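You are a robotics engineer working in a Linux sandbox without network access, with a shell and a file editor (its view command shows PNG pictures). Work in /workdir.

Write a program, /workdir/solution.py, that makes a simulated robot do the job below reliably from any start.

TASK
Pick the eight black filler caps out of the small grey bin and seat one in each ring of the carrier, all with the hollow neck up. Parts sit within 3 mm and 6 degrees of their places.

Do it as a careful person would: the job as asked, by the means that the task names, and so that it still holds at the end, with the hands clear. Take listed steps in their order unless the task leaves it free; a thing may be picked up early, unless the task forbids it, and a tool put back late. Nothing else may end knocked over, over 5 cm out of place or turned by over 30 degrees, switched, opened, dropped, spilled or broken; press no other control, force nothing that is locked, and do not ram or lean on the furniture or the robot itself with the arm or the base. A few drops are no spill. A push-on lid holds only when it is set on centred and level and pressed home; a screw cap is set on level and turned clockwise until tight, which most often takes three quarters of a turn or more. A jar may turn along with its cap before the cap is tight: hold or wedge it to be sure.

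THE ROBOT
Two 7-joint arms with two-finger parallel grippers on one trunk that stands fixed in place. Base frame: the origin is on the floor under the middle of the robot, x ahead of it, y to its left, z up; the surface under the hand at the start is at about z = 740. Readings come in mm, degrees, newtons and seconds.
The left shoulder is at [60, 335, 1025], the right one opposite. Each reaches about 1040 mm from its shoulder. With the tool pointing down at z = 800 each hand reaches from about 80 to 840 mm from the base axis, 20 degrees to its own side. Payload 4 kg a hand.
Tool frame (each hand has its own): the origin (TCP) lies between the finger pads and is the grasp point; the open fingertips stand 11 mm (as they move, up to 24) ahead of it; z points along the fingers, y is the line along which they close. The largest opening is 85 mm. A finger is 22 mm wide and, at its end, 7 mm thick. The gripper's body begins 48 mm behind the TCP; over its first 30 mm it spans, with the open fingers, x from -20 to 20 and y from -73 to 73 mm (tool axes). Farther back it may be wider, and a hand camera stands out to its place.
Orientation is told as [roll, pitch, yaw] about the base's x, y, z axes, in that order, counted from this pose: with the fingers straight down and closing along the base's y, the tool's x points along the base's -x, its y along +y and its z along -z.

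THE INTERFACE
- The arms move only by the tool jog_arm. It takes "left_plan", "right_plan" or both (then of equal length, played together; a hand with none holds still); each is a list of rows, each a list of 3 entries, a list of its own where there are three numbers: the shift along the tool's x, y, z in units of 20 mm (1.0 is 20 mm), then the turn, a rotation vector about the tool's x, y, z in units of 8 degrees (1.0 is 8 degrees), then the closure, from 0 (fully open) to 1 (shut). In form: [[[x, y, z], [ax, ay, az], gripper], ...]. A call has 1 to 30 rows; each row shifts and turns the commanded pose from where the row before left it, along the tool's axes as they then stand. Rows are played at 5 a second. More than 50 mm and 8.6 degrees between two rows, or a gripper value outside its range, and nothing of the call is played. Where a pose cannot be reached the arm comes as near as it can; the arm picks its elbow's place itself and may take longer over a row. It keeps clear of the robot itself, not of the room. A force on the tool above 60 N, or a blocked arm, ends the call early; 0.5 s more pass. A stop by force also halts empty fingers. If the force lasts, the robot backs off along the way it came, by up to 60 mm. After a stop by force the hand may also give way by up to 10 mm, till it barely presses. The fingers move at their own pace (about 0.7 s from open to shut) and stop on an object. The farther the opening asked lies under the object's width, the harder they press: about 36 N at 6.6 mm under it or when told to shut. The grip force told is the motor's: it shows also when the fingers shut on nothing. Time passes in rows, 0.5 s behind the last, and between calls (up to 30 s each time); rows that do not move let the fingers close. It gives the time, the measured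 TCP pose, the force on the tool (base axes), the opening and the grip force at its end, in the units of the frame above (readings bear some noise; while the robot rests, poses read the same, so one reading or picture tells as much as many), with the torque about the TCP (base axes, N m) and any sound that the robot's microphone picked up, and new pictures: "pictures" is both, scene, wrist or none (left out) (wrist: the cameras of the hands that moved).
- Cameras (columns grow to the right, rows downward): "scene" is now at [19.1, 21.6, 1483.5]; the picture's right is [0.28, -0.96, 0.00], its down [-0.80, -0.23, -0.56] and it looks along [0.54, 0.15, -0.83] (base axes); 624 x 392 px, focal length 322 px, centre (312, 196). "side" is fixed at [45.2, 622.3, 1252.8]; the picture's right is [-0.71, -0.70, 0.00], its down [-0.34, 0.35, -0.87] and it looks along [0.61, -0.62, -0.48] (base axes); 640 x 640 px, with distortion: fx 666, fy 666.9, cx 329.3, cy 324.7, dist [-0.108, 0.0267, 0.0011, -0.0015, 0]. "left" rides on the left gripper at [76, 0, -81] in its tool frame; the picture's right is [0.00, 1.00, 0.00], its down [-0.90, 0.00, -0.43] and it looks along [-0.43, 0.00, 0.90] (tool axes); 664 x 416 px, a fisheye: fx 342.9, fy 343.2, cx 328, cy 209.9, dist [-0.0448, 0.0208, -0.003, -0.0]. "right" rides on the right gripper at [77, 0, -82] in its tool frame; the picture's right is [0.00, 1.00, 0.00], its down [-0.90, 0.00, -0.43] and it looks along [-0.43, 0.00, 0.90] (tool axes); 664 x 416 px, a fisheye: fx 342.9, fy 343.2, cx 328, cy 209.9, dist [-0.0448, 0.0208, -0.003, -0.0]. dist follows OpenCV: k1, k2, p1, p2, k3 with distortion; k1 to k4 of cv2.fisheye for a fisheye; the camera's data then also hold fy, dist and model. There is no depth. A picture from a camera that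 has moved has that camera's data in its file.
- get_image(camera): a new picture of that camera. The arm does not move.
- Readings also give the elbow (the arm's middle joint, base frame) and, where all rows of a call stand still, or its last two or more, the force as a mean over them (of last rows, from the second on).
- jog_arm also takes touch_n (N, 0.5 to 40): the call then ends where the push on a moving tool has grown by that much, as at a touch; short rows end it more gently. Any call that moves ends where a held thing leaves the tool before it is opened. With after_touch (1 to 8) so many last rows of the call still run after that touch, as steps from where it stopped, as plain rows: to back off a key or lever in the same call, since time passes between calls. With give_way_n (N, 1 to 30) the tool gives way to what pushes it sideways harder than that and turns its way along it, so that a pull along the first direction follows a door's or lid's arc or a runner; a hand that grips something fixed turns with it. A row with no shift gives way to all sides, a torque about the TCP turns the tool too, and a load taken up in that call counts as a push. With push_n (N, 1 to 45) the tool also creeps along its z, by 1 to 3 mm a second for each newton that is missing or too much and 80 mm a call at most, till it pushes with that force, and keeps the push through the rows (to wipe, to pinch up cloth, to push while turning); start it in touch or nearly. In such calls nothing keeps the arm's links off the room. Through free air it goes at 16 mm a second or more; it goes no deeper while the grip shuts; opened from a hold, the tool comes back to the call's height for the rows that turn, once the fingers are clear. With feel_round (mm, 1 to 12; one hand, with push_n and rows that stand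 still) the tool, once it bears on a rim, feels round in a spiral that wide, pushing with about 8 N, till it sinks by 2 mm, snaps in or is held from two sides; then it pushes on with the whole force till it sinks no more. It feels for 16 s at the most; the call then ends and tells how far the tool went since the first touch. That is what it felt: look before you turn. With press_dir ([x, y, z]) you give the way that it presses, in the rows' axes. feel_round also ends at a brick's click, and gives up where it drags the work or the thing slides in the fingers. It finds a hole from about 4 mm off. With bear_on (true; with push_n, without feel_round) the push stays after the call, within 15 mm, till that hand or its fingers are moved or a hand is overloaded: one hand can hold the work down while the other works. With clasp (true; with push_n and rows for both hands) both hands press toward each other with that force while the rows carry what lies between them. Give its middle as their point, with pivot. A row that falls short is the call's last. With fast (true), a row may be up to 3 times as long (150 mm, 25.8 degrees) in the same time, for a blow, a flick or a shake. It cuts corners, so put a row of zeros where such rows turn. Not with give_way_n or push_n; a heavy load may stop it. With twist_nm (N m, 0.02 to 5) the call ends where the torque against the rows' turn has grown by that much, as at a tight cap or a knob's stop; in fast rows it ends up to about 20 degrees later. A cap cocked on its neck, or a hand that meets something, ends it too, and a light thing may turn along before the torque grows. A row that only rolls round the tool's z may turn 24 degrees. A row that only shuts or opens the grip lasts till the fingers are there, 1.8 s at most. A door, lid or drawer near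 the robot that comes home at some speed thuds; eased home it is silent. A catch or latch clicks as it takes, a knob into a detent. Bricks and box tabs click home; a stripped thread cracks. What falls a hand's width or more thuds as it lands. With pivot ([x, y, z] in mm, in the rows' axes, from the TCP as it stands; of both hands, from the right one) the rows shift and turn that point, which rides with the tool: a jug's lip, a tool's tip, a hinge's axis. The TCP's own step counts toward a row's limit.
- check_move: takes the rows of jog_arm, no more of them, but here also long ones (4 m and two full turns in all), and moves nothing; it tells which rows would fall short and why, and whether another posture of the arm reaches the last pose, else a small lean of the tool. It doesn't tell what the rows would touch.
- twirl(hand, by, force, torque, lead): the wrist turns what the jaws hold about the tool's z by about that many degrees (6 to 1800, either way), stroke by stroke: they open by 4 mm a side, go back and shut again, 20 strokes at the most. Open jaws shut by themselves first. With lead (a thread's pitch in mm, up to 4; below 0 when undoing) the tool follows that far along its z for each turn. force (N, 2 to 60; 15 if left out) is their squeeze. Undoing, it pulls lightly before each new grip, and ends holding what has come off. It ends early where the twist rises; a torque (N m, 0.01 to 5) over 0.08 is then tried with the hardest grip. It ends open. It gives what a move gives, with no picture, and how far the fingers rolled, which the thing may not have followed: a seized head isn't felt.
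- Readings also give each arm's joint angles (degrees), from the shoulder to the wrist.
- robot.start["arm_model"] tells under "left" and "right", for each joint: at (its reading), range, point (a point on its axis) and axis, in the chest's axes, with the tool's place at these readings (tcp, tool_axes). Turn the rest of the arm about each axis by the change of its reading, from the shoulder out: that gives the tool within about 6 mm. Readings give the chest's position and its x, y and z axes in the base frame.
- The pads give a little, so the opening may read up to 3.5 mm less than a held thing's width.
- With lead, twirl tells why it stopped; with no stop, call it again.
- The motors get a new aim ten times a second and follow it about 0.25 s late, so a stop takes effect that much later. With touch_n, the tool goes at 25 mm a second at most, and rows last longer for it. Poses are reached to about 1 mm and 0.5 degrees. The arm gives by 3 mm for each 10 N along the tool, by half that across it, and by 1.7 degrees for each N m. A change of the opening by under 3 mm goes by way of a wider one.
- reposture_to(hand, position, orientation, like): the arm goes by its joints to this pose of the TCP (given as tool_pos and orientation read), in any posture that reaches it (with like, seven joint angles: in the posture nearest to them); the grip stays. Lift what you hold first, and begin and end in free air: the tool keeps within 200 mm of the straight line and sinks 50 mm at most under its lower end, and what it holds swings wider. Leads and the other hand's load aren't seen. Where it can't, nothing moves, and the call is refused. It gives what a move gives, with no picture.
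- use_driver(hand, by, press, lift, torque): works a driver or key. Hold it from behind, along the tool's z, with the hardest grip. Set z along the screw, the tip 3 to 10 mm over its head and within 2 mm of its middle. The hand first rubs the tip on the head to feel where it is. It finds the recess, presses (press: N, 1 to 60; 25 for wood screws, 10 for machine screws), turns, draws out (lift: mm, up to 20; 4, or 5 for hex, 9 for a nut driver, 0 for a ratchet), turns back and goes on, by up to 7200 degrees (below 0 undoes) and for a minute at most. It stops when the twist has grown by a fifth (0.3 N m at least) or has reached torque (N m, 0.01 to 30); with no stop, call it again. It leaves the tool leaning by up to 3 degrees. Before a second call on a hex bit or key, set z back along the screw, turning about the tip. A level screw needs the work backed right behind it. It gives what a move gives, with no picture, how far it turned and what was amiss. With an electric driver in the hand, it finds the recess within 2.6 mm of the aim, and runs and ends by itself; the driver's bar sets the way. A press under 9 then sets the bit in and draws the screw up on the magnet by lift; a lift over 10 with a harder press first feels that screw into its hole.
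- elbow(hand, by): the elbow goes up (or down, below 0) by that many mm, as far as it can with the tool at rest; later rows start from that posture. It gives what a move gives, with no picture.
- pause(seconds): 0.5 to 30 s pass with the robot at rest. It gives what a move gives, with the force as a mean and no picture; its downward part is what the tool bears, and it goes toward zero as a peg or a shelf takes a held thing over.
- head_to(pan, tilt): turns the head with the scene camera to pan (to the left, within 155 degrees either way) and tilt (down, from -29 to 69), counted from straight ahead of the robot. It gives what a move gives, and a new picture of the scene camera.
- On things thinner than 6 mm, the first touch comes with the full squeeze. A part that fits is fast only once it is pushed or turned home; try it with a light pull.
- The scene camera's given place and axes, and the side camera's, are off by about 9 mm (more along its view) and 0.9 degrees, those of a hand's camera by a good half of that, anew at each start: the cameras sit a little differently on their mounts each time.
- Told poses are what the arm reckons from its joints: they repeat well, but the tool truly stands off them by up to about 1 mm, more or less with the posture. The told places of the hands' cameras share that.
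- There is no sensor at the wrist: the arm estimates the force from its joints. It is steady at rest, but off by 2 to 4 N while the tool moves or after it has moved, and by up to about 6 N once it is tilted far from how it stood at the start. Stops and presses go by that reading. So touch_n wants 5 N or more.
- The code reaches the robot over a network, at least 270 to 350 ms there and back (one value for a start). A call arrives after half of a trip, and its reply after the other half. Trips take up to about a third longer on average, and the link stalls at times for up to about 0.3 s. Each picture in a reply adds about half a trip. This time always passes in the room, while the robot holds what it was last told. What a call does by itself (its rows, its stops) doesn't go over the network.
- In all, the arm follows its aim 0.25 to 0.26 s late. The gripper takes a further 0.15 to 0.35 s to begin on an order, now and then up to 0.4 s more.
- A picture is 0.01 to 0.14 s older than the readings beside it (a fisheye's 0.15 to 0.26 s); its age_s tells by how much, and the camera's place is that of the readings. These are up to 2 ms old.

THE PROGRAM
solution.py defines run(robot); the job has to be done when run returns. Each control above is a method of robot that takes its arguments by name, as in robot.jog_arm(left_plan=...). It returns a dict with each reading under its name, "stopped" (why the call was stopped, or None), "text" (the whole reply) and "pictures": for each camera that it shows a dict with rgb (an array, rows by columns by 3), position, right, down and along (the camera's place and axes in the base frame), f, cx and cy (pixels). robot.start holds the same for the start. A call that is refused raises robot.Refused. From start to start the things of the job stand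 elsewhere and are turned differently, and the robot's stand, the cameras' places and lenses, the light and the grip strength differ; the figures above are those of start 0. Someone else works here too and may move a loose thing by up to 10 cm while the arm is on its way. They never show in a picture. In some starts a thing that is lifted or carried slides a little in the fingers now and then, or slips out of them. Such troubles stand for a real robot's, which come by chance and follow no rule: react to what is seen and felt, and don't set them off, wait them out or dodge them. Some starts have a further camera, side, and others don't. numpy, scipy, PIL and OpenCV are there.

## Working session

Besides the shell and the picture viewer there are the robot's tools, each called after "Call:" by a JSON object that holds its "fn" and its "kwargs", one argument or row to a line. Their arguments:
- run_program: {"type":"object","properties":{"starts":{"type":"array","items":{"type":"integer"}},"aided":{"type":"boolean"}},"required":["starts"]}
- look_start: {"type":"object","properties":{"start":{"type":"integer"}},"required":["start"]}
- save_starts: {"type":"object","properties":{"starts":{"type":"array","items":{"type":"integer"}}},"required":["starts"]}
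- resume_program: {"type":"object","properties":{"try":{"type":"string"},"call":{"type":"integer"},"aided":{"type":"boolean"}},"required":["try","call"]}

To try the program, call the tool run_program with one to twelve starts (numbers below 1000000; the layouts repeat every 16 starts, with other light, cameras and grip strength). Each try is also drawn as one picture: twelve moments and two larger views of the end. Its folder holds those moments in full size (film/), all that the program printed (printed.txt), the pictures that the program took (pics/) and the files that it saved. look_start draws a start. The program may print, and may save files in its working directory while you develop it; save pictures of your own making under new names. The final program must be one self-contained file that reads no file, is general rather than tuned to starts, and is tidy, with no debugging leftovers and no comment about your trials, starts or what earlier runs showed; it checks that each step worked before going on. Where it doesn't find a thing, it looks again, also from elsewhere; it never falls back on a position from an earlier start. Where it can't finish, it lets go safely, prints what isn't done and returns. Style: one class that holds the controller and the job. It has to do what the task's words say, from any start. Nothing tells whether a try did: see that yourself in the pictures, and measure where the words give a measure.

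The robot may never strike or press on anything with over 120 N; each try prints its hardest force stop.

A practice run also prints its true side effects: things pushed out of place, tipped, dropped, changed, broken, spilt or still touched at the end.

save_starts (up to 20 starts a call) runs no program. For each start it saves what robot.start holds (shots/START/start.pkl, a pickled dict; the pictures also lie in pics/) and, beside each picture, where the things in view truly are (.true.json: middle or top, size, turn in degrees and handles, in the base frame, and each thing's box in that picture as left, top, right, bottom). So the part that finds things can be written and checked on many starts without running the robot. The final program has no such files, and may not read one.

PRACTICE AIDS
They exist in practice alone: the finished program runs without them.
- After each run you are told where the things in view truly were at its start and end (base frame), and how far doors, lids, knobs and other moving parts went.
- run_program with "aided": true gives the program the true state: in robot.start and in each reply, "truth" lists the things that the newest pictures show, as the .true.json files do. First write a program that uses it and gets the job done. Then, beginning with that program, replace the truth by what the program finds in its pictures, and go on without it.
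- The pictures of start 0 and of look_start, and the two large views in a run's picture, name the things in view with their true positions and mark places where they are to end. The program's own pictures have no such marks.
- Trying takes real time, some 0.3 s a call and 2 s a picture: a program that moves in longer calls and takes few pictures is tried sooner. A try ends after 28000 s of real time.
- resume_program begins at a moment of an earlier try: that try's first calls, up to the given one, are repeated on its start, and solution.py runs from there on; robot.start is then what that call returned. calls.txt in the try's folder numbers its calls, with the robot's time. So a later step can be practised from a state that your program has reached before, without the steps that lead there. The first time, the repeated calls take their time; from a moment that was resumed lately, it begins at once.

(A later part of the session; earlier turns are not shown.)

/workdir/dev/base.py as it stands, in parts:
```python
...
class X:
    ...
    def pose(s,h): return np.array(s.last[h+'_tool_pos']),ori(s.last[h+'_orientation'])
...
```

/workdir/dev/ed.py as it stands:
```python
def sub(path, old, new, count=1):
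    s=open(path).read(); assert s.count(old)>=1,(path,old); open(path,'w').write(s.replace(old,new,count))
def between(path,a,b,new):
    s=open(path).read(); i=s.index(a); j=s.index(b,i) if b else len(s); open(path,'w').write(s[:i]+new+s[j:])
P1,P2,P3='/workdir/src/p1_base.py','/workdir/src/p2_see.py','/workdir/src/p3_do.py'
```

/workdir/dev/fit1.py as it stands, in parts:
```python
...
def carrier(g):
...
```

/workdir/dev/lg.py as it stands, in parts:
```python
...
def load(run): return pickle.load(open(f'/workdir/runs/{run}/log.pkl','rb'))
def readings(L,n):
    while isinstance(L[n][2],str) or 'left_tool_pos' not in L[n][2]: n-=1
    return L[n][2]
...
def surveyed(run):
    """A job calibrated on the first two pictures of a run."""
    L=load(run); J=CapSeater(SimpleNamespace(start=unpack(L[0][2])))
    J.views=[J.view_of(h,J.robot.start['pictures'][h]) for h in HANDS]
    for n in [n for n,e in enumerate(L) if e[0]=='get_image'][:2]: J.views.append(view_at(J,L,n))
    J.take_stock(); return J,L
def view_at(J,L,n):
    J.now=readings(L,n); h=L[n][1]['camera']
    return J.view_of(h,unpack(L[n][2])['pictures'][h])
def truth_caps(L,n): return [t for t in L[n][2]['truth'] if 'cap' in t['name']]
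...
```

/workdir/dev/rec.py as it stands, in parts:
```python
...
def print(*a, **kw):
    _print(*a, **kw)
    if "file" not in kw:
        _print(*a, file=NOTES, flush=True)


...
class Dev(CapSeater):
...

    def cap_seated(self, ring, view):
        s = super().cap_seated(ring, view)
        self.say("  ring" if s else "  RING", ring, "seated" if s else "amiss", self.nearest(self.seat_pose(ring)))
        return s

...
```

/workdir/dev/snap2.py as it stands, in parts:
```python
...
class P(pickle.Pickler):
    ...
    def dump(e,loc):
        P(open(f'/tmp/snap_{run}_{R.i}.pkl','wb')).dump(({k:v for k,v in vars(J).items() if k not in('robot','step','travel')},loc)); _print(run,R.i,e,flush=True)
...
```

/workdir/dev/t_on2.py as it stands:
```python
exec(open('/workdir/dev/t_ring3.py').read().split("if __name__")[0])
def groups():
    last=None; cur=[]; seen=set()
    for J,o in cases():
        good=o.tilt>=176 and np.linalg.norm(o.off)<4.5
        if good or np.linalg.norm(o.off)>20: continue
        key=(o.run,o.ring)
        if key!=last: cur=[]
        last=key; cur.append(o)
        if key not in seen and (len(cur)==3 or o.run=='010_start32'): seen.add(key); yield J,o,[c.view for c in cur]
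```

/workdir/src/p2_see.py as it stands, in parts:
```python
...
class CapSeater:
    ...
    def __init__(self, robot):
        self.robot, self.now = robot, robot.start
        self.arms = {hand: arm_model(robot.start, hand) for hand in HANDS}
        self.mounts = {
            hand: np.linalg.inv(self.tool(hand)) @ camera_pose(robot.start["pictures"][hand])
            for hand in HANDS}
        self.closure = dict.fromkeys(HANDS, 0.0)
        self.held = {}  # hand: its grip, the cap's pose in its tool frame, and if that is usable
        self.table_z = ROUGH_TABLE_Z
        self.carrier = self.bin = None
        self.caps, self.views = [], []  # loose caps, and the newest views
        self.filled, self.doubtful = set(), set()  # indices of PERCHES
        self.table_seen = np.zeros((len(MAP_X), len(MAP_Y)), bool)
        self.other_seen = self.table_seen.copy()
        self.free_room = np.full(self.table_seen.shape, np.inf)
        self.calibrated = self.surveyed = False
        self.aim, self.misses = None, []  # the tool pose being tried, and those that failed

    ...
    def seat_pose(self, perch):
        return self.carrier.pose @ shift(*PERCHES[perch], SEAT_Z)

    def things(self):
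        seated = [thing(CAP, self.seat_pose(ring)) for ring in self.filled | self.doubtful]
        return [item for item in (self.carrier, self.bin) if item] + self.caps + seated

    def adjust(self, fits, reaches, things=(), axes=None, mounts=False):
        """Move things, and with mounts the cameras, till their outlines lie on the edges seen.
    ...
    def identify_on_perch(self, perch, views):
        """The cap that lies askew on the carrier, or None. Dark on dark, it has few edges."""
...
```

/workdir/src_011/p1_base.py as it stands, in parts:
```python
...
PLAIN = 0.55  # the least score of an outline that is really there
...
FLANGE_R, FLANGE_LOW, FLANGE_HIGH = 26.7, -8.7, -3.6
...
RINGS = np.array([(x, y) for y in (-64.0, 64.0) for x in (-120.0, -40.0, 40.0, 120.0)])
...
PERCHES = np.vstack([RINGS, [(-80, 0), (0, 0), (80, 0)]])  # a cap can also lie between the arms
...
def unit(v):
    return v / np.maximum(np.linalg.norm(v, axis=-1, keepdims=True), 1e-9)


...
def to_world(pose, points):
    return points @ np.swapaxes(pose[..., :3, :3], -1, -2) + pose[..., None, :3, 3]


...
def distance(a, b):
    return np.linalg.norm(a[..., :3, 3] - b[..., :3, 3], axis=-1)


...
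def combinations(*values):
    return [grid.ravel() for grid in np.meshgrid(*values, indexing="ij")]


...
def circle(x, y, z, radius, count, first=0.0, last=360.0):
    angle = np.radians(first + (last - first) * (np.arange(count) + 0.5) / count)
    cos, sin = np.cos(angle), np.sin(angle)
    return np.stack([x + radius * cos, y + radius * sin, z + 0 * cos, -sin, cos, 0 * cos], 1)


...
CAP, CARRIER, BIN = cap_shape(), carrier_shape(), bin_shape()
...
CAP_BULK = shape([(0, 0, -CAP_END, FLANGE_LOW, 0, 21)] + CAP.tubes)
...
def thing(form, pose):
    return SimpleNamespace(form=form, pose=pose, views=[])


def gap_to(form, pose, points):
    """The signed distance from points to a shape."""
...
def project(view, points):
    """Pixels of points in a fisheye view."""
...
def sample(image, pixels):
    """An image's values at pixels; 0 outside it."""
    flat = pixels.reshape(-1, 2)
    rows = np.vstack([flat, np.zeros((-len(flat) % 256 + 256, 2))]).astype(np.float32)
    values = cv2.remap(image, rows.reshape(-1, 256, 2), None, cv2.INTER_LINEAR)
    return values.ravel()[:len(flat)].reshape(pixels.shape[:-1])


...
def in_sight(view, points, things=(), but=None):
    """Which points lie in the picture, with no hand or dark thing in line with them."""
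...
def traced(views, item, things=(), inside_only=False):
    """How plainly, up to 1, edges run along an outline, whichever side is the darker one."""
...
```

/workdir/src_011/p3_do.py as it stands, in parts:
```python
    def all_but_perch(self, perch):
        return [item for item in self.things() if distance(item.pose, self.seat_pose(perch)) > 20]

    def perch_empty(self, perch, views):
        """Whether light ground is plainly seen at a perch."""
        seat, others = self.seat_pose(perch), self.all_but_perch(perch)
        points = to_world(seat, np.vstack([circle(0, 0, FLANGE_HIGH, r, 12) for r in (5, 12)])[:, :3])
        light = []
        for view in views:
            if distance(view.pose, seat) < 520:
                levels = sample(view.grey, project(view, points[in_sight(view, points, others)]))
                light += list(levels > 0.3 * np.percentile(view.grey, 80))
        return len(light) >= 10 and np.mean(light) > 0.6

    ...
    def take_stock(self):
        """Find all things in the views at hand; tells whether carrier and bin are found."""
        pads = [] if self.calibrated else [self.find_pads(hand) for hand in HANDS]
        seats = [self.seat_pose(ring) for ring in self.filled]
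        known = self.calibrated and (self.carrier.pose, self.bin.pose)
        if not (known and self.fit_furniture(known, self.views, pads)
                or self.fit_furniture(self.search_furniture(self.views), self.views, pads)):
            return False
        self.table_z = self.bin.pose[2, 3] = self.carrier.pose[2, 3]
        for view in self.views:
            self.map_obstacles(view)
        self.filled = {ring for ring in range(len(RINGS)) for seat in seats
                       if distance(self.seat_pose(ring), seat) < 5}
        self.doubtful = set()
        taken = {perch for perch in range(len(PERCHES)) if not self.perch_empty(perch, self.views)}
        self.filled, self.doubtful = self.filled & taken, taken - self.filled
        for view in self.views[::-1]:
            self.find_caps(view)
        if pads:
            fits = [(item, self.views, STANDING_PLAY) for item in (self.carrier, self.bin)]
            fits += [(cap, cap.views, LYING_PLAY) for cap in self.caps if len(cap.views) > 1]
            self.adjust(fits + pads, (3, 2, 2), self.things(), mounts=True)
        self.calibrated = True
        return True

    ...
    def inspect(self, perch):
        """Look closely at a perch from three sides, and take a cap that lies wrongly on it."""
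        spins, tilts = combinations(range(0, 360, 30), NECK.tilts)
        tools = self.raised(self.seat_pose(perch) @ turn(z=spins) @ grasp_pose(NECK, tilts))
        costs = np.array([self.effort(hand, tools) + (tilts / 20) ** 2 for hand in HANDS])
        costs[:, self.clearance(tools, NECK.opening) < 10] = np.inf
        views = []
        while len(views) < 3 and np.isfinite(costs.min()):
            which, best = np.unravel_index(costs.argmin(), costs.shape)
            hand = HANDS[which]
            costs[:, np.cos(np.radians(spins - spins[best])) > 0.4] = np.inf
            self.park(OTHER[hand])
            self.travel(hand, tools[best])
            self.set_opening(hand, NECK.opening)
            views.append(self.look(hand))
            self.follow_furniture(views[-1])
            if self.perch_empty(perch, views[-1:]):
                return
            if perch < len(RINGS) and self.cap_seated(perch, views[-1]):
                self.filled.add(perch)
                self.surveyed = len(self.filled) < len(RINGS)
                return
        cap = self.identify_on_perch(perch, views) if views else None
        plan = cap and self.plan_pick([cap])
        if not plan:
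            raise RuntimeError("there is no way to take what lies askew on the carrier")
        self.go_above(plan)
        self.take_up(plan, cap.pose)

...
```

```bash
cd /workdir && cat > dev/t_x.py <<'E'
import pickle,glob,numpy as np
rows=[r for f in glob.glob('/tmp/empty_*.pkl') for r in pickle.load(open(f,'rb'))]
f=lambda r:'%s #%d p%d %s n%d light %.2f med %.2f tr %.2f ang %.0f'%r
for st in('empty','seated','askew'):
    R=[r for r in rows if r[3]==st and r[4]>=6]; print(st,len(R),'tr pct',np.percentile([r[7] for r in R],[0,1,5,50,95,99,100]).round(2))
print('non-empty but light'); [print('  ',f(r)) for r in rows if r[3]!='empty' and r[4]>=6 and r[5]>0.5][:30]
print('empty, high trace'); [print('  ',f(r)) for r in sorted([r for r in rows if r[3]=='empty' and r[4]>=6],key=lambda r:-r[7])[:10]]
for name,sel in(('rings',lambda r:r[2]<8),('spine',lambda r:r[2]>=8)):
    R=[r for r in rows if r[3]=='empty' and sel(r)]; print(name,len(R),'few',np.mean([r[4]<10 for r in R]),'dark',np.mean([r[5]<=.6 for r in R if r[4]>=10]))
E
python3 dev/t_x.py
```

```text
empty 2066 tr pct [-0.22 -0.14 -0.11  0.05  0.21  0.32  0.49]
seated 1688 tr pct [0.   0.4  0.57 0.77 0.9  0.94 0.97]
askew 167 tr pct [-0.22 -0.2  -0.13  0.15  0.41  0.45  0.46]
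non-empty but light
   010_start32 #75 p0 seated n24 light 0.54 med 0.32 tr 0.66 ang 25
   010_start32 #75 p1 seated n24 light 1.00 med 0.92 tr 0.61 ang 13
   010_start32 #81 p0 seated n24 light 0.62 med 0.38 tr 0.71 ang 19
   010_start32 #81 p1 seated n24 light 0.92 med 0.50 tr 0.69 ang 16
   010_start32 #138 p1 seated n22 light 1.00 med 0.89 tr 0.50 ang 13
   010_start32 #138 p3 seated n24 light 0.58 med 0.33 tr 0.61 ang 14
   010_start32 #144 p0 seated n24 light 0.71 med 0.37 tr 0.66 ang 19
   010_start32 #144 p1 seated n24 light 0.88 med 0.50 tr 0.66 ang 16
   010_start32 #164 p0 seated n24 light 0.96 med 0.54 tr 0.68 ang 16
   010_start32 #174 p1 seated n22 light 1.00 med 0.88 tr 0.51 ang 13
   010_start32 #174 p3 seated n24 light 0.67 med 0.33 tr 0.64 ang 14
   010_start32 #180 p0 seated n24 light 0.62 med 0.35 tr 0.68 ang 19
   010_start32 #180 p1 seated n24 light 0.96 med 0.49 tr 0.68 ang 16
   010_start32 #200 p0 seated n24 light 0.96 med 0.56 tr 0.68 ang 16
   010_start32 #210 p1 seated n22 light 1.00 med 0.93 tr 0.54 ang 14
   010_start32 #210 p3 seated n24 light 0.58 med 0.34 tr 0.64 ang 14
   010_start32 #216 p0 seated n24 light 0.67 med 0.37 tr 0.66 ang 19
   010_start32 #216 p1 seated n24 light 1.00 med 0.50 tr 0.67 ang 16
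   010_start32 #236 p0 seated n24 light 0.88 med 0.50 tr 0.69 ang 16
   010_start32 #246 p1 seated n22 light 1.00 med 0.88 tr 0.53 ang 13
   010_start32 #246 p3 seated n24 light 0.71 med 0.35 tr 0.62 ang 14
   010_start32 #252 p0 seated n24 light 0.75 med 0.41 tr 0.71 ang 19
   010_start32 #252 p1 seated n24 light 1.00 med 0.53 tr 0.70 ang 16
   010_start32 #272 p0 seated n24 light 0.96 med 0.55 tr 0.69 ang 16
   010_start32 #282 p1 seated n22 light 1.00 med 0.96 tr 0.46 ang 13
   010_start32 #282 p3 seated n24 light 0.75 med 0.35 tr 0.63 ang 14
   010_start32 #288 p0 seated n24 light 0.67 med 0.37 tr 0.68 ang 19
   010_start32 #288 p1 seated n24 light 0.83 med 0.49 tr 0.70 ang 16
   010_start32 #308 p0 seated n24 light 0.96 med 0.54 tr 0.69 ang 16
   010_start32 #318 p1 seated n22 light 1.00 med 0.91 tr 0.45 ang 13
   010_start32 #318 p3 seated n24 light 0.62 med 0.34 tr 0.61 ang 14
   010_start32 #324 p0 seated n24 light 0.67 med 0.37 tr 0.67 ang 19
   010_start32 #324 p1 seated n24 light 1.00 med 0.51 tr 0.68 ang 16
   010_start32 #344 p0 seated n24 light 1.00 med 0.54 tr 0.69 ang 16
   010_start32 #354 p1 seated n22 light 1.00 med 0.94 tr 0.49 ang 13
   010_start32 #354 p3 seated n24 light 0.62 med 0.34 tr 0.60 ang 14
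   010_start32 #360 p0 seated n24 light 0.58 med 0.35 tr 0.65 ang 19
   010_start32 #360 p1 seated n24 light 1.00 med 0.47 tr 0.66 ang 16
   010_start32 #380 p0 seated n24 light 1.00 med 0.53 tr 0.70 ang 15
   010_start32 #390 p1 seated n22 light 1.00 med 0.93 tr 0.50 ang 14
   010_start32 #390 p3 seated n24 light 0.71 med 0.34 tr 0.60 ang 14
   010_start32 #396 p0 seated n24 light 0.83 med 0.44 tr 0.65 ang 19
   010_start32 #396 p1 seated n24 light 1.00 med 0.56 tr 0.70 ang 16
   010_start32 #416 p0 seated n24 light 1.00 med 0.60 tr 0.69 ang 15
   010_start32 #426 p1 seated n22 light 1.00 med 0.92 tr 0.42 ang 13
   010_start32 #426 p3 seated n24 light 0.75 med 0.35 tr 0.60 ang 14
   010_start32 #432 p0 seated n24 light 0.67 med 0.38 tr 0.68 ang 19
   010_start32 #432 p1 seated n24 light 1.00 med 0.50 tr 0.69 ang 16
   010_start32 #452 p0 seated n24 light 0.96 med 0.52 tr 0.67 ang 15
   010_start32 #462 p1 seated n22 light 1.00 med 0.91 tr 0.49 ang 13
   010_start32 #462 p3 seated n24 light 0.62 med 0.33 tr 0.63 ang 14
   010_start32 #468 p0 seated n24 light 0.71 med 0.36 tr 0.67 ang 19
   010_start32 #468 p1 seated n24 light 0.96 med 0.46 tr 0.70 ang 16
   010_start32 #488 p0 seated n24 light 0.92 med 0.51 tr 0.67 ang 16
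   010_start32 #498 p1 seated n22 light 1.00 med 0.91 tr 0.52 ang 13
   010_start32 #498 p3 seated n24 light 0.67 med 0.34 tr 0.63 ang 14
   010_start32 #504 p0 seated n24 light 0.67 med 0.40 tr 0.68 ang 19
   010_start32 #504 p1 seated n24 light 1.00 med 0.53 tr 0.71 ang 16
   010_start32 #524 p0 seated n24 light 0.96 med 0.55 tr 0.67 ang 15
   010_start33 #155 p7 seated n24 light 1.00 med 0.70 tr 0.61 ang 2
   010_start33 #204 p5 seated n24 light 0.83 med 0.36 tr 0.60 ang 9
   010_start33 #270 p7 seated n24 light 1.00 med 0.68 tr 0.63 ang 2
   010_start33 #283 p1 seated n24 light 1.00 med 0.83 tr 0.63 ang 7
   010_start33 #283 p2 seated n24 light 1.00 med 0.71 tr 0.68 ang 13
   010_start33 #298 p5 seated n24 light 0.92 med 0.36 tr 0.62 ang 9
   010_start33 #304 p7 seated n24 light 1.00 med 0.68 tr 0.63 ang 2
   010_start33 #331 p5 seated n24 light 0.75 med 0.36 tr 0.64 ang 9
   010_start33 #337 p7 seated n24 light 1.00 med 0.66 tr 0.62 ang 2
   010_start33 #348 p1 seated n24 light 1.00 med 0.80 tr 0.61 ang 6
   010_start33 #348 p2 seated n24 light 1.00 med 0.70 tr 0.68 ang 13
   010_start33 #363 p5 seated n24 light 0.83 med 0.36 tr 0.65 ang 9
   010_start33 #369 p7 seated n24 light 1.00 med 0.66 tr 0.58 ang 2
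   010_start33 #380 p1 seated n24 light 1.00 med 0.83 tr 0.62 ang 6
   010_start33 #380 p2 seated n24 light 1.00 med 0.71 tr 0.65 ang 13
   010_start33 #406 p5 seated n24 light 0.79 med 0.37 tr 0.62 ang 9
   010_start33 #412 p7 seated n24 light 1.00 med 0.68 tr 0.57 ang 2
   010_start33 #423 p1 seated n24 light 1.00 med 0.82 tr 0.62 ang 7
   010_start33 #423 p2 seated n20 light 1.00 med 0.74 tr 0.62 ang 13
   010_start33 #441 p5 seated n24 light 0.83 med 0.35 tr 0.63 ang 9
   010_start33 #447 p7 seated n24 light 1.00 med 0.65 tr 0.60 ang 2
   010_start33 #458 p1 seated n24 light 1.00 med 0.82 tr 0.61 ang 6
   010_start33 #458 p2 seated n20 light 1.00 med 0.71 tr 0.61 ang 13
   010_start33 #473 p5 seated n24 light 0.83 med 0.36 tr 0.61 ang 9
   010_start33 #479 p7 seated n24 light 1.00 med 0.72 tr 0.60 ang 2
   010_start33 #492 p1 seated n24 light 1.00 med 0.84 tr 0.66 ang 7
   010_start33 #492 p2 seated n19 light 1.00 med 0.73 tr 0.62 ang 13
   010_start33 #507 p5 seated n24 light 0.79 med 0.37 tr 0.57 ang 9
   010_start33 #513 p7 seated n24 light 1.00 med 0.70 tr 0.64 ang 2
   010_start33 #524 p1 seated n24 light 1.00 med 0.84 tr 0.60 ang 6
   010_start33 #524 p2 seated n20 light 1.00 med 0.68 tr 0.63 ang 13
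   010_start33 #542 p5 seated n24 light 0.83 med 0.34 tr 0.62 ang 9
   010_start33 #548 p7 seated n24 light 1.00 med 0.70 tr 0.59 ang 2
   010_start33 #575 p5 seated n24 light 0.83 med 0.36 tr 0.63 ang 9
   010_start33 #581 p7 seated n24 light 1.00 med 0.67 tr 0.58 ang 2
   010_start42 #181 p4 seated n24 light 1.00 med 0.69 tr 0.72 ang 9
   010_start42 #207 p4 seated n24 light 1.00 med 0.73 tr 0.65 ang 9
   010_start42 #258 p4 seated n24 light 1.00 med 0.70 tr 0.66 ang 9
   010_start42 #258 p5 seated n24 light 0.67 med 0.40 tr 0.66 ang 16
   010_start42 #264 p5 seated n24 light 1.00 med 0.75 tr 0.64 ang 8
   010_start42 #279 p4 seated n24 light 1.00 med 0.70 tr 0.69 ang 9
   010_start42 #279 p5 seated n24 light 0.67 med 0.42 tr 0.67 ang 16
   010_start42 #285 p5 seated n24 light 1.00 med 0.78 tr 0.59 ang 8
   010_start42 #304 p4 seated n24 light 1.00 med 0.70 tr 0.67 ang 9
   010_start42 #304 p5 seated n24 light 0.71 med 0.42 tr 0.69 ang 16
   010_start42 #370 p4 seated n24 light 1.00 med 0.70 tr 0.68 ang 9
   010_start42 #370 p5 seated n24 light 0.67 med 0.42 tr 0.66 ang 16
   010_start43 #69 p1 seated n24 light 0.88 med 0.41 tr 0.69 ang 8
   010_start43 #88 p1 seated n24 light 0.83 med 0.43 tr 0.66 ang 8
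   010_start43 #107 p1 seated n24 light 1.00 med 0.41 tr 0.66 ang 8
   010_start43 #126 p1 seated n24 light 0.88 med 0.41 tr 0.65 ang 8
   010_start43 #145 p1 seated n24 light 0.96 med 0.45 tr 0.67 ang 8
   010_start43 #164 p1 seated n24 light 0.83 med 0.40 tr 0.63 ang 8
   010_start43 #183 p1 seated n24 light 0.83 med 0.40 tr 0.68 ang 8
   010_start43 #202 p1 seated n24 light 0.88 med 0.39 tr 0.71 ang 8
   010_start43 #221 p1 seated n24 light 0.92 med 0.41 tr 0.61 ang 8
   010_start43 #240 p1 seated n24 light 0.83 med 0.41 tr 0.62 ang 8
   010_start43 #259 p1 seated n24 light 0.96 med 0.44 tr 0.68 ang 8
   010_start43 #278 p1 seated n24 light 0.88 med 0.41 tr 0.62 ang 8
   010_start46 #90 p0 seated n24 light 0.58 med 0.31 tr 0.61 ang 16
   010_start46 #90 p1 seated n24 light 1.00 med 0.66 tr 0.60 ang 4
   010_start46 #117 p0 seated n24 light 0.54 med 0.32 tr 0.60 ang 16
   010_start46 #117 p1 seated n24 light 1.00 med 0.71 tr 0.61 ang 4
   010_start46 #146 p0 seated n24 light 0.54 med 0.31 tr 0.61 ang 16
   010_start46 #146 p1 seated n24 light 1.00 med 0.73 tr 0.62 ang 4
   010_start46 #171 p0 seated n24 light 0.58 med 0.32 tr 0.60 ang 16
   010_start46 #171 p1 seated n24 light 1.00 med 0.72 tr 0.61 ang 4
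   010_start46 #196 p0 seated n24 light 0.58 med 0.31 tr 0.62 ang 16
   010_start46 #196 p1 seated n24 light 1.00 med 0.71 tr 0.62 ang 4
   010_start46 #221 p0 seated n24 light 0.75 med 0.32 tr 0.63 ang 16
   010_start46 #221 p1 seated n24 light 1.00 med 0.71 tr 0.62 ang 3
   010_start46 #246 p0 seated n24 light 0.62 med 0.31 tr 0.62 ang 16
   010_start46 #246 p1 seated n24 light 1.00 med 0.72 tr 0.64 ang 4
   010_start46 #271 p0 seated n24 light 0.62 med 0.31 tr 0.62 ang 16
   010_start46 #271 p1 seated n24 light 1.00 med 0.72 tr 0.62 ang 3
   010_start46 #296 p0 seated n24 light 0.54 med 0.32 tr 0.60 ang 16
   010_start46 #296 p1 seated n24 light 1.00 med 0.69 tr 0.62 ang 3
   010_start46 #321 p0 seated n24 light 0.67 med 0.31 tr 0.61 ang 16
   010_start46 #321 p1 seated n24 light 1.00 med 0.70 tr 0.61 ang 4
   010_start46 #346 p0 seated n24 light 0.58 med 0.31 tr 0.61 ang 16
   010_start46 #346 p1 seated n24 light 1.00 med 0.71 tr 0.61 ang 3
   010_start46 #371 p0 seated n24 light 0.75 med 0.31 tr 0.61 ang 16
   010_start46 #371 p1 seated n24 light 1.00 med 0.74 tr 0.57 ang 4
   010_start47 #48 p0 seated n24 light 1.00 med 0.74 tr 0.60 ang 10
   010_start47 #128 p0 seated n24 light 1.00 med 0.73 tr 0.63 ang 11
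   010_start47 #201 p0 seated n24 light 1.00 med 0.71 tr 0.62 ang 11
   010_start47 #251 p0 seated n24 light 1.00 med 0.71 tr 0.63 ang 10
   010_start47 #323 p0 seated n24 light 1.00 med 0.73 tr 0.62 ang 11
   010_start47 #329 p4 seated n24 light 0.62 med 0.36 tr 0.63 ang 18
   010_start47 #342 p2 seated n24 light 0.83 med 0.48 tr 0.70 ang 18
   010_start47 #342 p3 seated n24 light 1.00 med 0.53 tr 0.71 ang 9
   010_start47 #350 p4 seated n24 light 0.58 med 0.33 tr 0.69 ang 15
   010_start47 #357 p0 seated n24 light 1.00 med 0.71 tr 0.71 ang 11
   010_start47 #362 p4 seated n24 light 0.67 med 0.36 tr 0.66 ang 18
   010_start47 #375 p2 seated n24 light 0.83 med 0.48 tr 0.67 ang 18
   010_start47 #375 p3 seated n24 light 1.00 med 0.54 tr 0.67 ang 9
   010_start47 #383 p4 seated n24 light 0.62 med 0.34 tr 0.68 ang 16
   010_start47 #390 p0 seated n24 light 1.00 med 0.71 tr 0.63 ang 11
   010_start47 #396 p4 seated n24 light 0.62 med 0.35 tr 0.67 ang 18
   010_start47 #409 p2 seated n24 light 0.83 med 0.49 tr 0.69 ang 18
   010_start47 #409 p3 seated n24 light 1.00 med 0.54 tr 0.68 ang 9
   010_start47 #417 p4 seated n24 light 0.71 med 0.33 tr 0.69 ang 16
   010_start47 #450 p0 seated n24 light 1.00 med 0.72 tr 0.64 ang 10
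   014_start116 #414 p4 seated n24 light 0.88 med 0.49 tr 0.69 ang 13
   014_start116 #414 p5 seated n24 light 1.00 med 0.73 tr 0.70 ang 11
   014_start116 #414 p6 seated n24 light 0.67 med 0.39 tr 0.75 ang 21
   014_start116 #420 p5 seated n24 light 0.58 med 0.31 tr 0.65 ang 18
   014_start116 #420 p6 seated n24 light 1.00 med 0.89 tr 0.57 ang 10
   014_start116 #420 p7 seated n24 light 0.92 med 0.70 tr 0.69 ang 16
   014_start116 #431 p4 seated n24 light 0.83 med 0.46 tr 0.63 ang 13
   014_start116 #431 p5 seated n24 light 1.00 med 0.69 tr 0.74 ang 11
   014_start116 #431 p6 seated n24 light 0.62 med 0.32 tr 0.75 ang 21
   014_start116 #437 p6 seated n24 light 1.00 med 0.87 tr 0.63 ang 9
   014_start116 #437 p7 seated n24 light 0.88 med 0.65 tr 0.72 ang 16
   014_start116 #448 p4 seated n24 light 0.88 med 0.47 tr 0.69 ang 13
   014_start116 #448 p5 seated n24 light 1.00 med 0.69 tr 0.71 ang 10
   014_start116 #448 p6 seated n24 light 0.54 med 0.33 tr 0.76 ang 21
   014_start116 #454 p5 seated n24 light 0.54 med 0.31 tr 0.67 ang 18
   014_start116 #454 p6 seated n24 light 1.00 med 0.93 tr 0.60 ang 10
   014_start116 #454 p7 seated n24 light 0.92 med 0.71 tr 0.71 ang 16
   014_start116 #465 p4 seated n24 light 0.83 med 0.45 tr 0.68 ang 13
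   014_start116 #465 p5 seated n24 light 1.00 med 0.70 tr 0.71 ang 11
   014_start116 #465 p6 seated n24 light 0.58 med 0.38 tr 0.76 ang 21
   014_start116 #471 p6 seated n24 light 1.00 med 0.81 tr 0.64 ang 10
   014_start116 #471 p7 seated n24 light 0.88 med 0.57 tr 0.73 ang 16
   014_start116 #482 p4 seated n24 light 0.88 med 0.46 tr 0.70 ang 13
   014_start116 #482 p5 seated n24 light 1.00 med 0.68 tr 0.73 ang 11
   014_start116 #482 p6 seated n24 light 0.62 med 0.35 tr 0.74 ang 21
   014_start116 #488 p6 seated n24 light 1.00 med 0.89 tr 0.61 ang 10
   014_start116 #488 p7 seated n24 light 0.88 med 0.67 tr 0.71 ang 16
   014_start116 #499 p4 seated n24 light 0.83 med 0.43 tr 0.67 ang 13
   014_start116 #499 p5 seated n24 light 1.00 med 0.68 tr 0.72 ang 11
   014_start116 #499 p6 seated n24 light 0.58 med 0.36 tr 0.74 ang 21
   014_start116 #505 p6 seated n24 light 1.00 med 0.87 tr 0.59 ang 10
   014_start116 #505 p7 seated n24 light 0.92 med 0.66 tr 0.70 ang 16
   014_start116 #516 p4 seated n24 light 0.88 med 0.48 tr 0.66 ang 13
   014_start116 #516 p5 seated n24 light 1.00 med 0.70 tr 0.69 ang 11
   014_start116 #516 p6 seated n24 light 0.67 med 0.36 tr 0.71 ang 21
   014_start116 #522 p6 seated n24 light 1.00 med 0.85 tr 0.61 ang 10
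   014_start116 #522 p7 seated n24 light 0.88 med 0.63 tr 0.73 ang 16
   014_start116 #533 p4 seated n24 light 0.83 med 0.46 tr 0.63 ang 13
   014_start116 #533 p5 seated n24 light 1.00 med 0.69 tr 0.72 ang 11
   014_start116 #533 p6 seated n24 light 0.62 med 0.38 tr 0.76 ang 21
   014_start116 #539 p6 seated n24 light 1.00 med 0.89 tr 0.64 ang 9
   014_start116 #539 p7 seated n24 light 0.92 med 0.69 tr 0.71 ang 16
   014_start116 #550 p4 seated n24 light 0.83 med 0.44 tr 0.67 ang 13
   014_start116 #550 p5 seated n24 light 1.00 med 0.64 tr 0.72 ang 10
   014_start116 #550 p6 seated n24 light 0.58 med 0.35 tr 0.73 ang 21
   014_start120 #408 p4 seated n24 light 1.00 med 0.67 tr 0.71 ang 6
   014_start123 #71 p0 seated n24 light 0.54 med 0.36 tr 0.69 ang 21
   014_start136 #346 p4 seated n24 light 1.00 med 0.57 tr 0.73 ang 6
   014_start136 #352 p5 seated n24 light 0.58 med 0.35 tr 0.68 ang 13
   014_start136 #352 p6 seated n24 light 1.00 med 0.68 tr 0.68 ang 2
   014_start136 #365 p1 seated n24 light 1.00 med 0.61 tr 0.69 ang 14
   014_start136 #394 p4 seated n24 light 1.00 med 0.58 tr 0.74 ang 6
   014_start136 #400 p5 seated n24 light 0.58 med 0.33 tr 0.67 ang 13
   014_start136 #400 p6 seated n24 light 1.00 med 0.68 tr 0.66 ang 2
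   014_start136 #413 p0 seated n24 light 0.54 med 0.30 tr 0.65 ang 17
   014_start136 #413 p1 seated n24 light 1.00 med 0.63 tr 0.65 ang 14
   014_start136 #413 p2 seated n24 light 0.54 med 0.34 tr 0.71 ang 21
   014_start136 #474 p4 seated n24 light 1.00 med 0.58 tr 0.73 ang 6
   014_start136 #485 p4 seated n24 light 1.00 med 0.56 tr 0.76 ang 6
   014_start136 #491 p5 seated n24 light 0.58 med 0.37 tr 0.69 ang 13
   014_start136 #491 p6 seated n24 light 1.00 med 0.71 tr 0.67 ang 2
   014_start136 #491 p7 seated n13 light 0.69 med 0.40 tr 0.74 ang 15
   014_start136 #504 p1 seated n24 light 1.00 med 0.63 tr 0.65 ang 13
   014_start136 #522 p4 seated n24 light 1.00 med 0.55 tr 0.74 ang 6
   014_start136 #537 p4 seated n24 light 1.00 med 0.58 tr 0.73 ang 6
   014_start136 #543 p5 seated n24 light 0.62 med 0.35 tr 0.68 ang 13
   014_start136 #543 p6 seated n24 light 1.00 med 0.68 tr 0.61 ang 2
   014_start136 #543 p7 seated n13 light 0.69 med 0.39 tr 0.74 ang 14
   014_start136 #556 p1 seated n24 light 1.00 med 0.67 tr 0.70 ang 14
   014_start136 #574 p4 seated n24 light 1.00 med 0.56 tr 0.72 ang 6
   014_start136 #589 p4 seated n24 light 1.00 med 0.58 tr 0.73 ang 6
   014_start136 #595 p5 seated n24 light 0.62 med 0.35 tr 0.69 ang 13
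   014_start136 #595 p6 seated n24 light 1.00 med 0.72 tr 0.62 ang 2
   014_start136 #595 p7 seated n13 light 0.69 med 0.39 tr 0.70 ang 15
   014_start136 #608 p1 seated n24 light 1.00 med 0.65 tr 0.69 ang 14
   014_start136 #626 p4 seated n24 light 1.00 med 0.57 tr 0.72 ang 6
   014_start136 #641 p4 seated n24 light 1.00 med 0.56 tr 0.73 ang 6
   014_start136 #647 p5 seated n24 light 0.67 med 0.34 tr 0.68 ang 13
   014_start136 #647 p6 seated n24 light 1.00 med 0.71 tr 0.66 ang 2
   014_start136 #647 p7 seated n16 light 0.56 med 0.34 tr 0.76 ang 15
   014_start136 #660 p1 seated n24 light 1.00 med 0.67 tr 0.68 ang 14
   014_start136 #678 p4 seated n24 light 1.00 med 0.56 tr 0.72 ang 6
   014_start136 #693 p4 seated n24 light 1.00 med 0.57 tr 0.71 ang 6
   014_start136 #699 p5 seated n24 light 0.62 med 0.37 tr 0.67 ang 13
   014_start136 #699 p6 seated n24 light 1.00 med 0.72 tr 0.64 ang 2
   014_start136 #699 p7 seated n13 light 0.69 med 0.38 tr 0.70 ang 15
   014_start136 #712 p1 seated n24 light 1.00 med 0.64 tr 0.73 ang 14
   014_start136 #730 p4 seated n24 light 1.00 med 0.58 tr 0.74 ang 6
   014_start136 #745 p4 seated n24 light 1.00 med 0.58 tr 0.70 ang 6
   014_start136 #751 p5 seated n24 light 0.71 med 0.36 tr 0.66 ang 13
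   014_start136 #751 p6 seated n24 light 1.00 med 0.69 tr 0.74 ang 2
   014_start136 #751 p7 seated n14 light 0.64 med 0.36 tr 0.71 ang 15
   014_start136 #764 p1 seated n24 light 1.00 med 0.64 tr 0.69 ang 14
   014_start136 #782 p4 seated n24 light 1.00 med 0.57 tr 0.72 ang 6
   014_start136 #797 p4 seated n24 light 1.00 med 0.56 tr 0.76 ang 6
   014_start136 #803 p5 seated n24 light 0.71 med 0.36 tr 0.70 ang 13
   014_start136 #803 p6 seated n24 light 1.00 med 0.71 tr 0.73 ang 2
   014_start136 #803 p7 seated n14 light 0.71 med 0.39 tr 0.70 ang 15
   014_start136 #816 p1 seated n24 light 1.00 med 0.63 tr 0.64 ang 14
   014_start136 #834 p4 seated n24 light 1.00 med 0.56 tr 0.73 ang 6
   014_start144 #142 p1 seated n9 light 1.00 med 0.69 tr 0.76 ang 15
   014_start144 #142 p2 seated n24 light 1.00 med 0.88 tr 0.68 ang 3
   014_start144 #165 p1 seated n24 light 0.92 med 0.66 tr 0.69 ang 15
   014_start144 #165 p2 seated n24 light 1.00 med 0.85 tr 0.67 ang 3
   009_start16 #179 p1 seated n24 light 1.00 med 0.65 tr 0.62 ang 14
   009_start16 #179 p2 seated n24 light 1.00 med 0.77 tr 0.57 ang 2
   009_start16 #231 p1 seated n24 light 1.00 med 0.63 tr 0.67 ang 14
   009_start16 #231 p2 seated n24 light 1.00 med 0.77 tr 0.57 ang 2
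   009_start16 #237 p1 seated n24 light 0.96 med 0.41 tr 0.53 ang 15
   009_start16 #237 p4 seated n21 light 1.00 med 0.57 tr 0.62 ang 14
   009_start16 #252 p1 seated n24 light 1.00 med 0.65 tr 0.66 ang 14
   009_start16 #252 p2 seated n24 light 1.00 med 0.76 tr 0.56 ang 2
   009_start16 #258 p1 seated n24 light 0.92 med 0.43 tr 0.57 ang 15
   009_start16 #258 p4 seated n21 light 1.00 med 0.57 tr 0.58 ang 14
   009_start18 #237 p0 seated n24 light 0.75 med 0.33 tr 0.61 ang 9
   009_start18 #280 p0 seated n24 light 0.71 med 0.32 tr 0.63 ang 9
   009_start18 #295 p0 seated n24 light 0.79 med 0.33 tr 0.59 ang 9
   009_start20 #233 p4 seated n24 light 0.83 med 0.45 tr 0.73 ang 12
   009_start20 #233 p5 seated n24 light 1.00 med 0.66 tr 0.70 ang 10
   009_start20 #233 p6 seated n24 light 0.54 med 0.32 tr 0.70 ang 21
   009_start21 #262 p0 seated n24 light 1.00 med 0.67 tr 0.63 ang 9
   009_start21 #262 p1 seated n24 light 0.79 med 0.34 tr 0.56 ang 6
   009_start21 #268 p5 seated n24 light 1.00 med 0.53 tr 0.58 ang 2
   009_start21 #300 p0 seated n24 light 1.00 med 0.67 tr 0.63 ang 8
   009_start21 #300 p1 seated n24 light 0.71 med 0.34 tr 0.56 ang 6
   009_start21 #300 p4 seated n24 light 0.67 med 0.41 tr 0.70 ang 21
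   009_start21 #306 p4 seated n24 light 1.00 med 0.59 tr 0.65 ang 12
   009_start21 #306 p5 seated n24 light 1.00 med 0.53 tr 0.53 ang 2
   009_start21 #319 p2 seated n24 light 1.00 med 0.56 tr 0.68 ang 15
   009_start21 #319 p3 seated n24 light 1.00 med 0.52 tr 0.62 ang 2
   009_start22 #143 p0 seated n24 light 0.92 med 0.45 tr 0.67 ang 12
   009_start22 #143 p1 seated n24 light 1.00 med 0.49 tr 0.59 ang 5
   009_start22 #271 p0 seated n24 light 0.92 med 0.46 tr 0.66 ang 12
   009_start22 #271 p1 seated n24 light 1.00 med 0.48 tr 0.64 ang 5
   009_start22 #271 p5 seated n24 light 0.58 med 0.39 tr 0.63 ang 19
   009_start22 #277 p5 seated n24 light 1.00 med 0.78 tr 0.68 ang 7
   009_start22 #328 p0 seated n24 light 1.00 med 0.47 tr 0.67 ang 12
   009_start22 #328 p1 seated n24 light 1.00 med 0.50 tr 0.59 ang 5
   009_start22 #328 p5 seated n24 light 0.75 med 0.43 tr 0.61 ang 19
   009_start22 #334 p5 seated n24 light 1.00 med 0.82 tr 0.68 ang 7
   009_start22 #347 p2 seated n24 light 0.88 med 0.51 tr 0.70 ang 18
   009_start22 #347 p3 seated n24 light 1.00 med 0.61 tr 0.64 ang 9
   009_start23 #241 p2 seated n24 light 0.75 med 0.38 tr 0.46 ang 3
   009_start25 #209 p5 seated n24 light 0.75 med 0.45 tr 0.67 ang 21
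   009_start25 #209 p6 seated n24 light 1.00 med 0.49 tr 0.70 ang 9
   009_start25 #209 p7 seated n24 light 1.00 med 0.46 tr 0.64 ang 7
   009_start25 #214 p5 seated n24 light 1.00 med 0.60 tr 0.65 ang 14
   009_start28 #232 p6 seated n24 light 0.79 med 0.49 tr 0.74 ang 15
   009_start28 #232 p7 seated n24 light 1.00 med 0.52 tr 0.69 ang 1
   009_start29 #252 p4 seated n24 light 0.54 med 0.31 tr 0.55 ang 13
   009_start29 #314 p4 seated n24 light 0.54 med 0.31 tr 0.57 ang 13
   009_start29 #402 p4 seated n24 light 0.54 med 0.32 tr 0.67 ang 13
empty, high trace
   009_start21 #312 p9 empty n13 light 0.69 med 0.62 tr 0.49 ang 34
   009_start21 #265 p4 empty n20 light 1.00 med 1.14 tr 0.38 ang 50
   010_start46 #6 p1 empty n20 light 1.00 med 0.87 tr 0.36 ang 48
   014_start120 #25 p3 empty n8 light 1.00 med 1.00 tr 0.35 ang 37
   014_start120 #88 p3 empty n10 light 1.00 med 1.00 tr 0.34 ang 37
   014_start149 #249 p4 empty n20 light 1.00 med 1.21 tr 0.34 ang 48
   014_start149 #118 p4 empty n20 light 1.00 med 1.21 tr 0.33 ang 48
   010_start45 #121 p2 empty n24 light 1.00 med 0.91 tr 0.33 ang 37
   014_start149 #6 p4 empty n20 light 1.00 med 1.21 tr 0.33 ang 48
   014_start149 #46 p4 empty n20 light 1.00 med 1.21 tr 0.33 ang 48
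rings 1336 few 0.25449101796407186 dark 0.0
spine 1299 few 0.20939183987682833 dark 0.0
```

```bash
cd /workdir && cat > /tmp/e.py <<'E'
exec(open('/workdir/dev/ed.py').read())
between(P3,'    def perch_empty(','    def cap_seated(','''    def neck_seen(self, perch, views):
        """How plainly, up to 1, the mouth and the boss of a seated cap are seen at a perch."""
        return traced(views, thing(CAP, self.seat_pose(perch)), inside_only=True)

    def perch_empty(self, perch, views):
        """Whether light ground, and not the shine of a cap, is plainly seen at a perch."""
        seat, others = self.seat_pose(perch), self.all_but_perch(perch)
        points = to_world(seat, np.vstack([circle(0, 0, FLANGE_HIGH, r, 12) for r in (5, 12)])[:, :3])
        light = []
        for view in views:
            if distance(view.pose, seat) < 520:
                levels = sample(view.grey, project(view, points[in_sight(view, points, others)]))
                light += list((levels > 0.3 * np.percentile(view.grey, 80))
                              & (self.neck_seen(perch, [view]) < 0.39))
        return len(light) >= 10 and np.mean(light) > 0.6

''')
sub(P3,'''        self.filled = {ring for ring in range(len(RINGS)) for seat in seats
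                       if distance(self.seat_pose(ring), seat) < 5}
        self.doubtful = set()
        taken = {perch for perch in range(len(PERCHES)) if not self.perch_empty(perch, self.views)}
        self.filled, self.doubtful = self.filled & taken, taken - self.filled
''','''        self.filled = {ring for ring in range(len(RINGS)) for seat in seats
                       if distance(self.seat_pose(ring), seat) < 25
                       and max(self.neck_seen(ring, [view]) for view in self.views) > PLAIN}
        self.doubtful = set()
        self.doubtful = {perch for perch in range(len(PERCHES))
                         if perch not in self.filled and not self.perch_empty(perch, self.views)}
''')
sub(P3,'''        views = []
        while len(views) < 3''','''        views, seated = [], 0
        while len(views) < 3''')
sub(P3,'''            if perch < len(RINGS) and self.cap_seated(perch, views[-1]):
                self.filled.add(perch)
                self.surveyed = len(self.filled) < len(RINGS)
                return
''','''            seated += perch < len(RINGS) and self.cap_seated(perch, views[-1])
            if seated == 2:  # from one side alone, a leaning cap can look level
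                return self.filled.add(perch)
''')
E
python3 /tmp/e.py; cat dev/t_on3.py | head -40; grep -n "no way\|on_ring\|plan none" runs/014_start*/notes.txt | cut -c1-120 | awk -F: '{print $1}' | sort | uniq -c
```

```text
exec(open('/workdir/dev/t_on2.py').read())
for J,o,views in groups():
    t0=time.time(); seat=J.seat_pose(o.ring); J.filled-={o.ring}
    c=J.identify_on_perch(o.ring,views); t1=time.time()
    p=J.plan_pick([c])
    print(o.run,o.ring,len(views),'true',o.tilt,o.off,'got',round(180-axis_angle(c.pose,seat)),to_local(seat,c.pose[:3,3]),'t%.1f'%(t1-t0),p and (p.hand,p.grip.depth,p.tilt,round(p.cost,1),J.clearance((c.pose@p.grasp)[None],51),axis_angle(c.pose@p.grasp,POINTING_DOWN)))
    if not p:
        sp,ti=combinations(LIPS[0].spins,LIPS[0].tilts); T=c.pose@turn(z=sp)@grasp_pose(LIPS[0],ti); k=axis_angle(T,POINTING_DOWN)<42; T,ti=T[k],ti[k]
        g=J.clearance(T,51); i=np.argsort(-g)[:4]; print(g[i],ti[i],axis_angle(T[i],POINTING_DOWN),[J.effort(h,T[i]) for h in HANDS])
      6 runs/014_start116/notes.txt
      5 runs/014_start120/notes.txt
     11 runs/014_start123/notes.txt
     12 runs/014_start136/notes.txt
      5 runs/014_start144/notes.txt
     29 runs/014_start149/notes.txt
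      2 runs/014_start154/notes.txt
      5 runs/014_start43/notes.txt
```

```bash
cd /workdir && cat > dev/on_cases.py <<'E'
exec(open('/workdir/dev/lg.py').read())
import re
out=[]
for run in sys.argv[2:]:
    J,L=surveyed(run); notes=open(f'runs/{run}/notes.txt').read(); seen=set()
    for blk in notes.split('INSPECT')[1:]:
        m=re.search(r'#(\d+)\]\s+on_ring (.*)\n.*plan (.*)',blk)
        if not m: continue
        ring=int(blk.split()[0]); n=int(m[1]); ns=[k for k in range(n-14,n+1) if L[k][0]=='get_image'][-3:]
        car=[t for k in ns for t in L[k][2]['truth'] if 'carrier' in t['name']][0]
        if np.linalg.norm(car['centre'][:2]-J.carrier.pose[:2,3])>8: continue
        s=J.seat_pose(ring); T=[t for k in ns for t in truth_caps(L,k)]; t=min(T,key=lambda t:np.linalg.norm(t['centre']-s[:3,3]))
        if (ring,t['tilt']//3) in seen: continue
        seen.add((ring,t['tilt']//3))
        J.caps=[]; J.doubtful=set(); J.filled={r for r in range(8) for q in T if r!=ring and np.linalg.norm(q['centre']-J.seat_pose(r)[:3,3])<7}
        views=[view_at(J,L,k) for k in ns]
        J.adjust([(J.carrier,views,(5,5,.3,.02,.02,3))],(8,6,4,3,2,2),J.things())
        c=J.identify_on_perch(ring,views)
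        g=re.search(r'#(\d+)\]\s+grasp (\w+) (\S+)',blk) if m[3]!='none' else None
        fz=readings(L,int(g[1])+1)[g[2]+'_force'][2] if g else None
        out.append(dict(run=run,n=n,ring=ring,truth=t,pose=c and c.pose,carrier=J.carrier.pose,filled=J.filled,plan=m[3],fz=fz,ns=ns))
pickle.dump(out,open(f'/tmp/on_{sys.argv[1]}.pkl','wb'))
E
(python3 dev/on_cases.py a $(ls runs | grep ^010) & python3 dev/on_cases.py b $(ls runs | grep '^014'); wait)
cat > dev/t_x.py <<'E'
exec(open('/workdir/dev/lg.py').read())
def on_cases():
    last=None
    for f in 'ab':
        for o in pickle.load(open(f'/tmp/on_{f}.pkl','rb')):
            o=SimpleNamespace(**o)
            if o.run!=last: J,L=surveyed(o.run); last=o.run
            J.carrier.pose,J.filled,J.caps,J.doubtful=o.carrier,o.filled,[],set(); J.now=readings(L,o.n)
            if o.pose is not None: yield J,L,o
if __name__=='__main__':
  for J,L,o in on_cases():
    s=J.seat_pose(o.ring); sg=np.array([1,np.sign(PERCHES[o.ring,1]) or 1,1]); loc=lambda p:(p@s[:3,:3])*sg
    solid=to_world(J.carrier.pose,np.vstack(CARRIER.edges)[:,:3]); solid=solid[np.linalg.norm(solid-s[:3,3],axis=1)<70]
    x,y=combinations(*[np.arange(-1.5,1.6,0.15)]*2); ways=unit(np.stack([x,y,1+0*x],1)); ls=np.arange(3,31,3.)
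    res=[]
    for form in (CAP,CAP_BULK):
        gaps=gap_to(form,o.pose,solid-ways[:,None,None]*ls[:,None,None])
        rub=(np.minimum(gaps.min(2)-2,0)**2).sum(1)+np.hypot(x,y)*2
        up=np.hypot(x,y).argmin(); b=rub.argmin()
        res.append('up %.1f best %s el %.0f %.1f'%(gaps[up].min(),loc(ways[b]),np.degrees(np.arcsin(ways[b,2])),gaps[b].min()))
    print(o.run[9:],o.n,'r',o.ring,'t',o.truth['tilt'],loc(o.pose[:3,3]-s[:3,3]),'ax',loc(o.pose[:3,2]),'Fz',o.fz,'|',*res,sep=' ')
E
cp dev/t_x.py dev/t_out.py; python3 dev/t_out.py
```

```text
116 41 r 0 t 127 [-2.4  6.  -4.6] ax [ 0.8 -0.1  0.6] Fz -0.9 | up 1.3 best [0.  0.1 1. ] el 81 1.8 up -1.2 best [ 0.3 -0.1  1. ] el 73 -0.6
116 137 r 0 t 121 [-1.3  2.7 -1.4] ax [ 0.9 -0.1  0.4] Fz None | up 0.3 best [-0.   0.4  0.9] el 65 1.4 up 0.3 best [0.1 0.4 0.9] el 66 1.3
120 41 r 0 t 111 [0.9 5.  4.2] ax [-0.1  0.9  0.3] Fz 1.4 | up 0.1 best [-0.3 -0.2  0.9] el 67 0.9 up 0.1 best [-0.3 -0.2  0.9] el 67 0.9
120 104 r 0 t 134 [-2.2  5.2 -5.8] ax [ 0.7 -0.2  0.7] Fz -1.5 | up 0.6 best [0.2 0.1 1. ] el 78 0.9 up -1.5 best [ 0.2 -0.2  0.9] el 71 -0.7
120 195 r 3 t 118 [-1.7  1.2  4.6] ax [-0.5  0.7  0.4] Fz -1.4 | up 1.0 best [ 0.1 -0.   1. ] el 81 1.3 up 1.0 best [ 0.1 -0.   1. ] el 81 1.3
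123 63 r 1 t 141 [ 0.   3.8 -5.2] ax [-0.6 -0.2  0.8] Fz 0.1 | up 0.2 best [0.2 0.4 0.9] el 66 1.0 up -0.6 best [ 0. -0.  1.] el 90 -0.6
123 87 r 1 t 139 [-0.4  3.9 -6. ] ax [-0.6 -0.2  0.8] Fz -9.3 | up -0.2 best [0.1 0.6 0.8] el 53 1.3 up -0.2 best [ 0.1 -0.1  1. ] el 81 -0.4
136 74 r 3 t 133 [-1.4  6.9 -4.6] ax [ 0.8 -0.1  0.6] Fz 0.0 | up 2.0 best [0. 0. 1.] el 90 2.0 up -0.4 best [ 0.2 -0.2  0.9] el 71 0.1
136 184 r 1 t 147 [ 9.2 -7.4 10.6] ax [-0.3  0.3  0.9] Fz 0.9 | up 2.4 best [0. 0. 1.] el 90 2.4 up -0.4 best [-0.4  0.1  0.9] el 66 -0.2
144 64 r 1 t 120 [0.9 0.4 5.4] ax [0.3 0.8 0.5] Fz -0.9 | up 1.0 best [-0.1  0.1  1. ] el 81 1.3 up 1.0 best [-0.1  0.1  1. ] el 81 1.3
144 162 r 3 t 138 [-0.6  6.9 -6.4] ax [ 0.6 -0.2  0.7] Fz None | up 1.5 best [ 0. -0.  1.] el 90 1.5 up -0.9 best [ 0.1 -0.1  1. ] el 81 -0.7
149 40 r 3 t 127 [-3.3  6.  -5.6] ax [ 0.8 -0.1  0.6] Fz None | up 1.2 best [-0.1  0.2  1. ] el 78 1.6 up -1.5 best [ 0.4 -0.   0.9] el 66 -0.7
149 131 r 0 t 92 [0.5 4.  3. ] ax [0.  1.  0.1] Fz -0.1 | up 0.6 best [-0.1  0.   1. ] el 81 0.9 up 0.6 best [-0.1  0.   1. ] el 81 0.9
149 205 r 0 t 132 [ 3.   6.3 -6.2] ax [-0.7 -0.2  0.6] Fz None | up 0.2 best [-0.1  0.4  0.9] el 65 1.5 up -2.4 best [-0.3 -0.1  0.9] el 71 -1.8
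154 41 r 0 t 105 [0.9 2.9 4.8] ax [0.5 0.8 0.3] Fz -2.7 | up 1.2 best [0.2 0.1 1. ] el 78 1.6 up 1.2 best [0.2 0.1 1. ] el 78 1.6
154 251 r 4 t 140 [-0.1  5.6 -7. ] ax [-0.6 -0.2  0.8] Fz -12.7 | up 0.1 best [0.1 0.1 1. ] el 81 1.2 up -1.1 best [ 0.1 -0.1  1. ] el 81 -1.3
43 91 r 1 t 110 [-2.5  1.7  6. ] ax [-0.6  0.7  0.4] Fz -1.5 | up 1.5 best [0. 0. 1.] el 90 1.5 up 1.5 best [0. 0. 1.] el 90 1.5
43 141 r 1 t 139 [-0.6  4.7 -7.2] ax [-0.6 -0.2  0.8] Fz -0.7 | up -0.2 best [0.2 0.5 0.9] el 59 1.3 up -0.7 best [ 0.1 -0.2  1. ] el 78 -0.8
```

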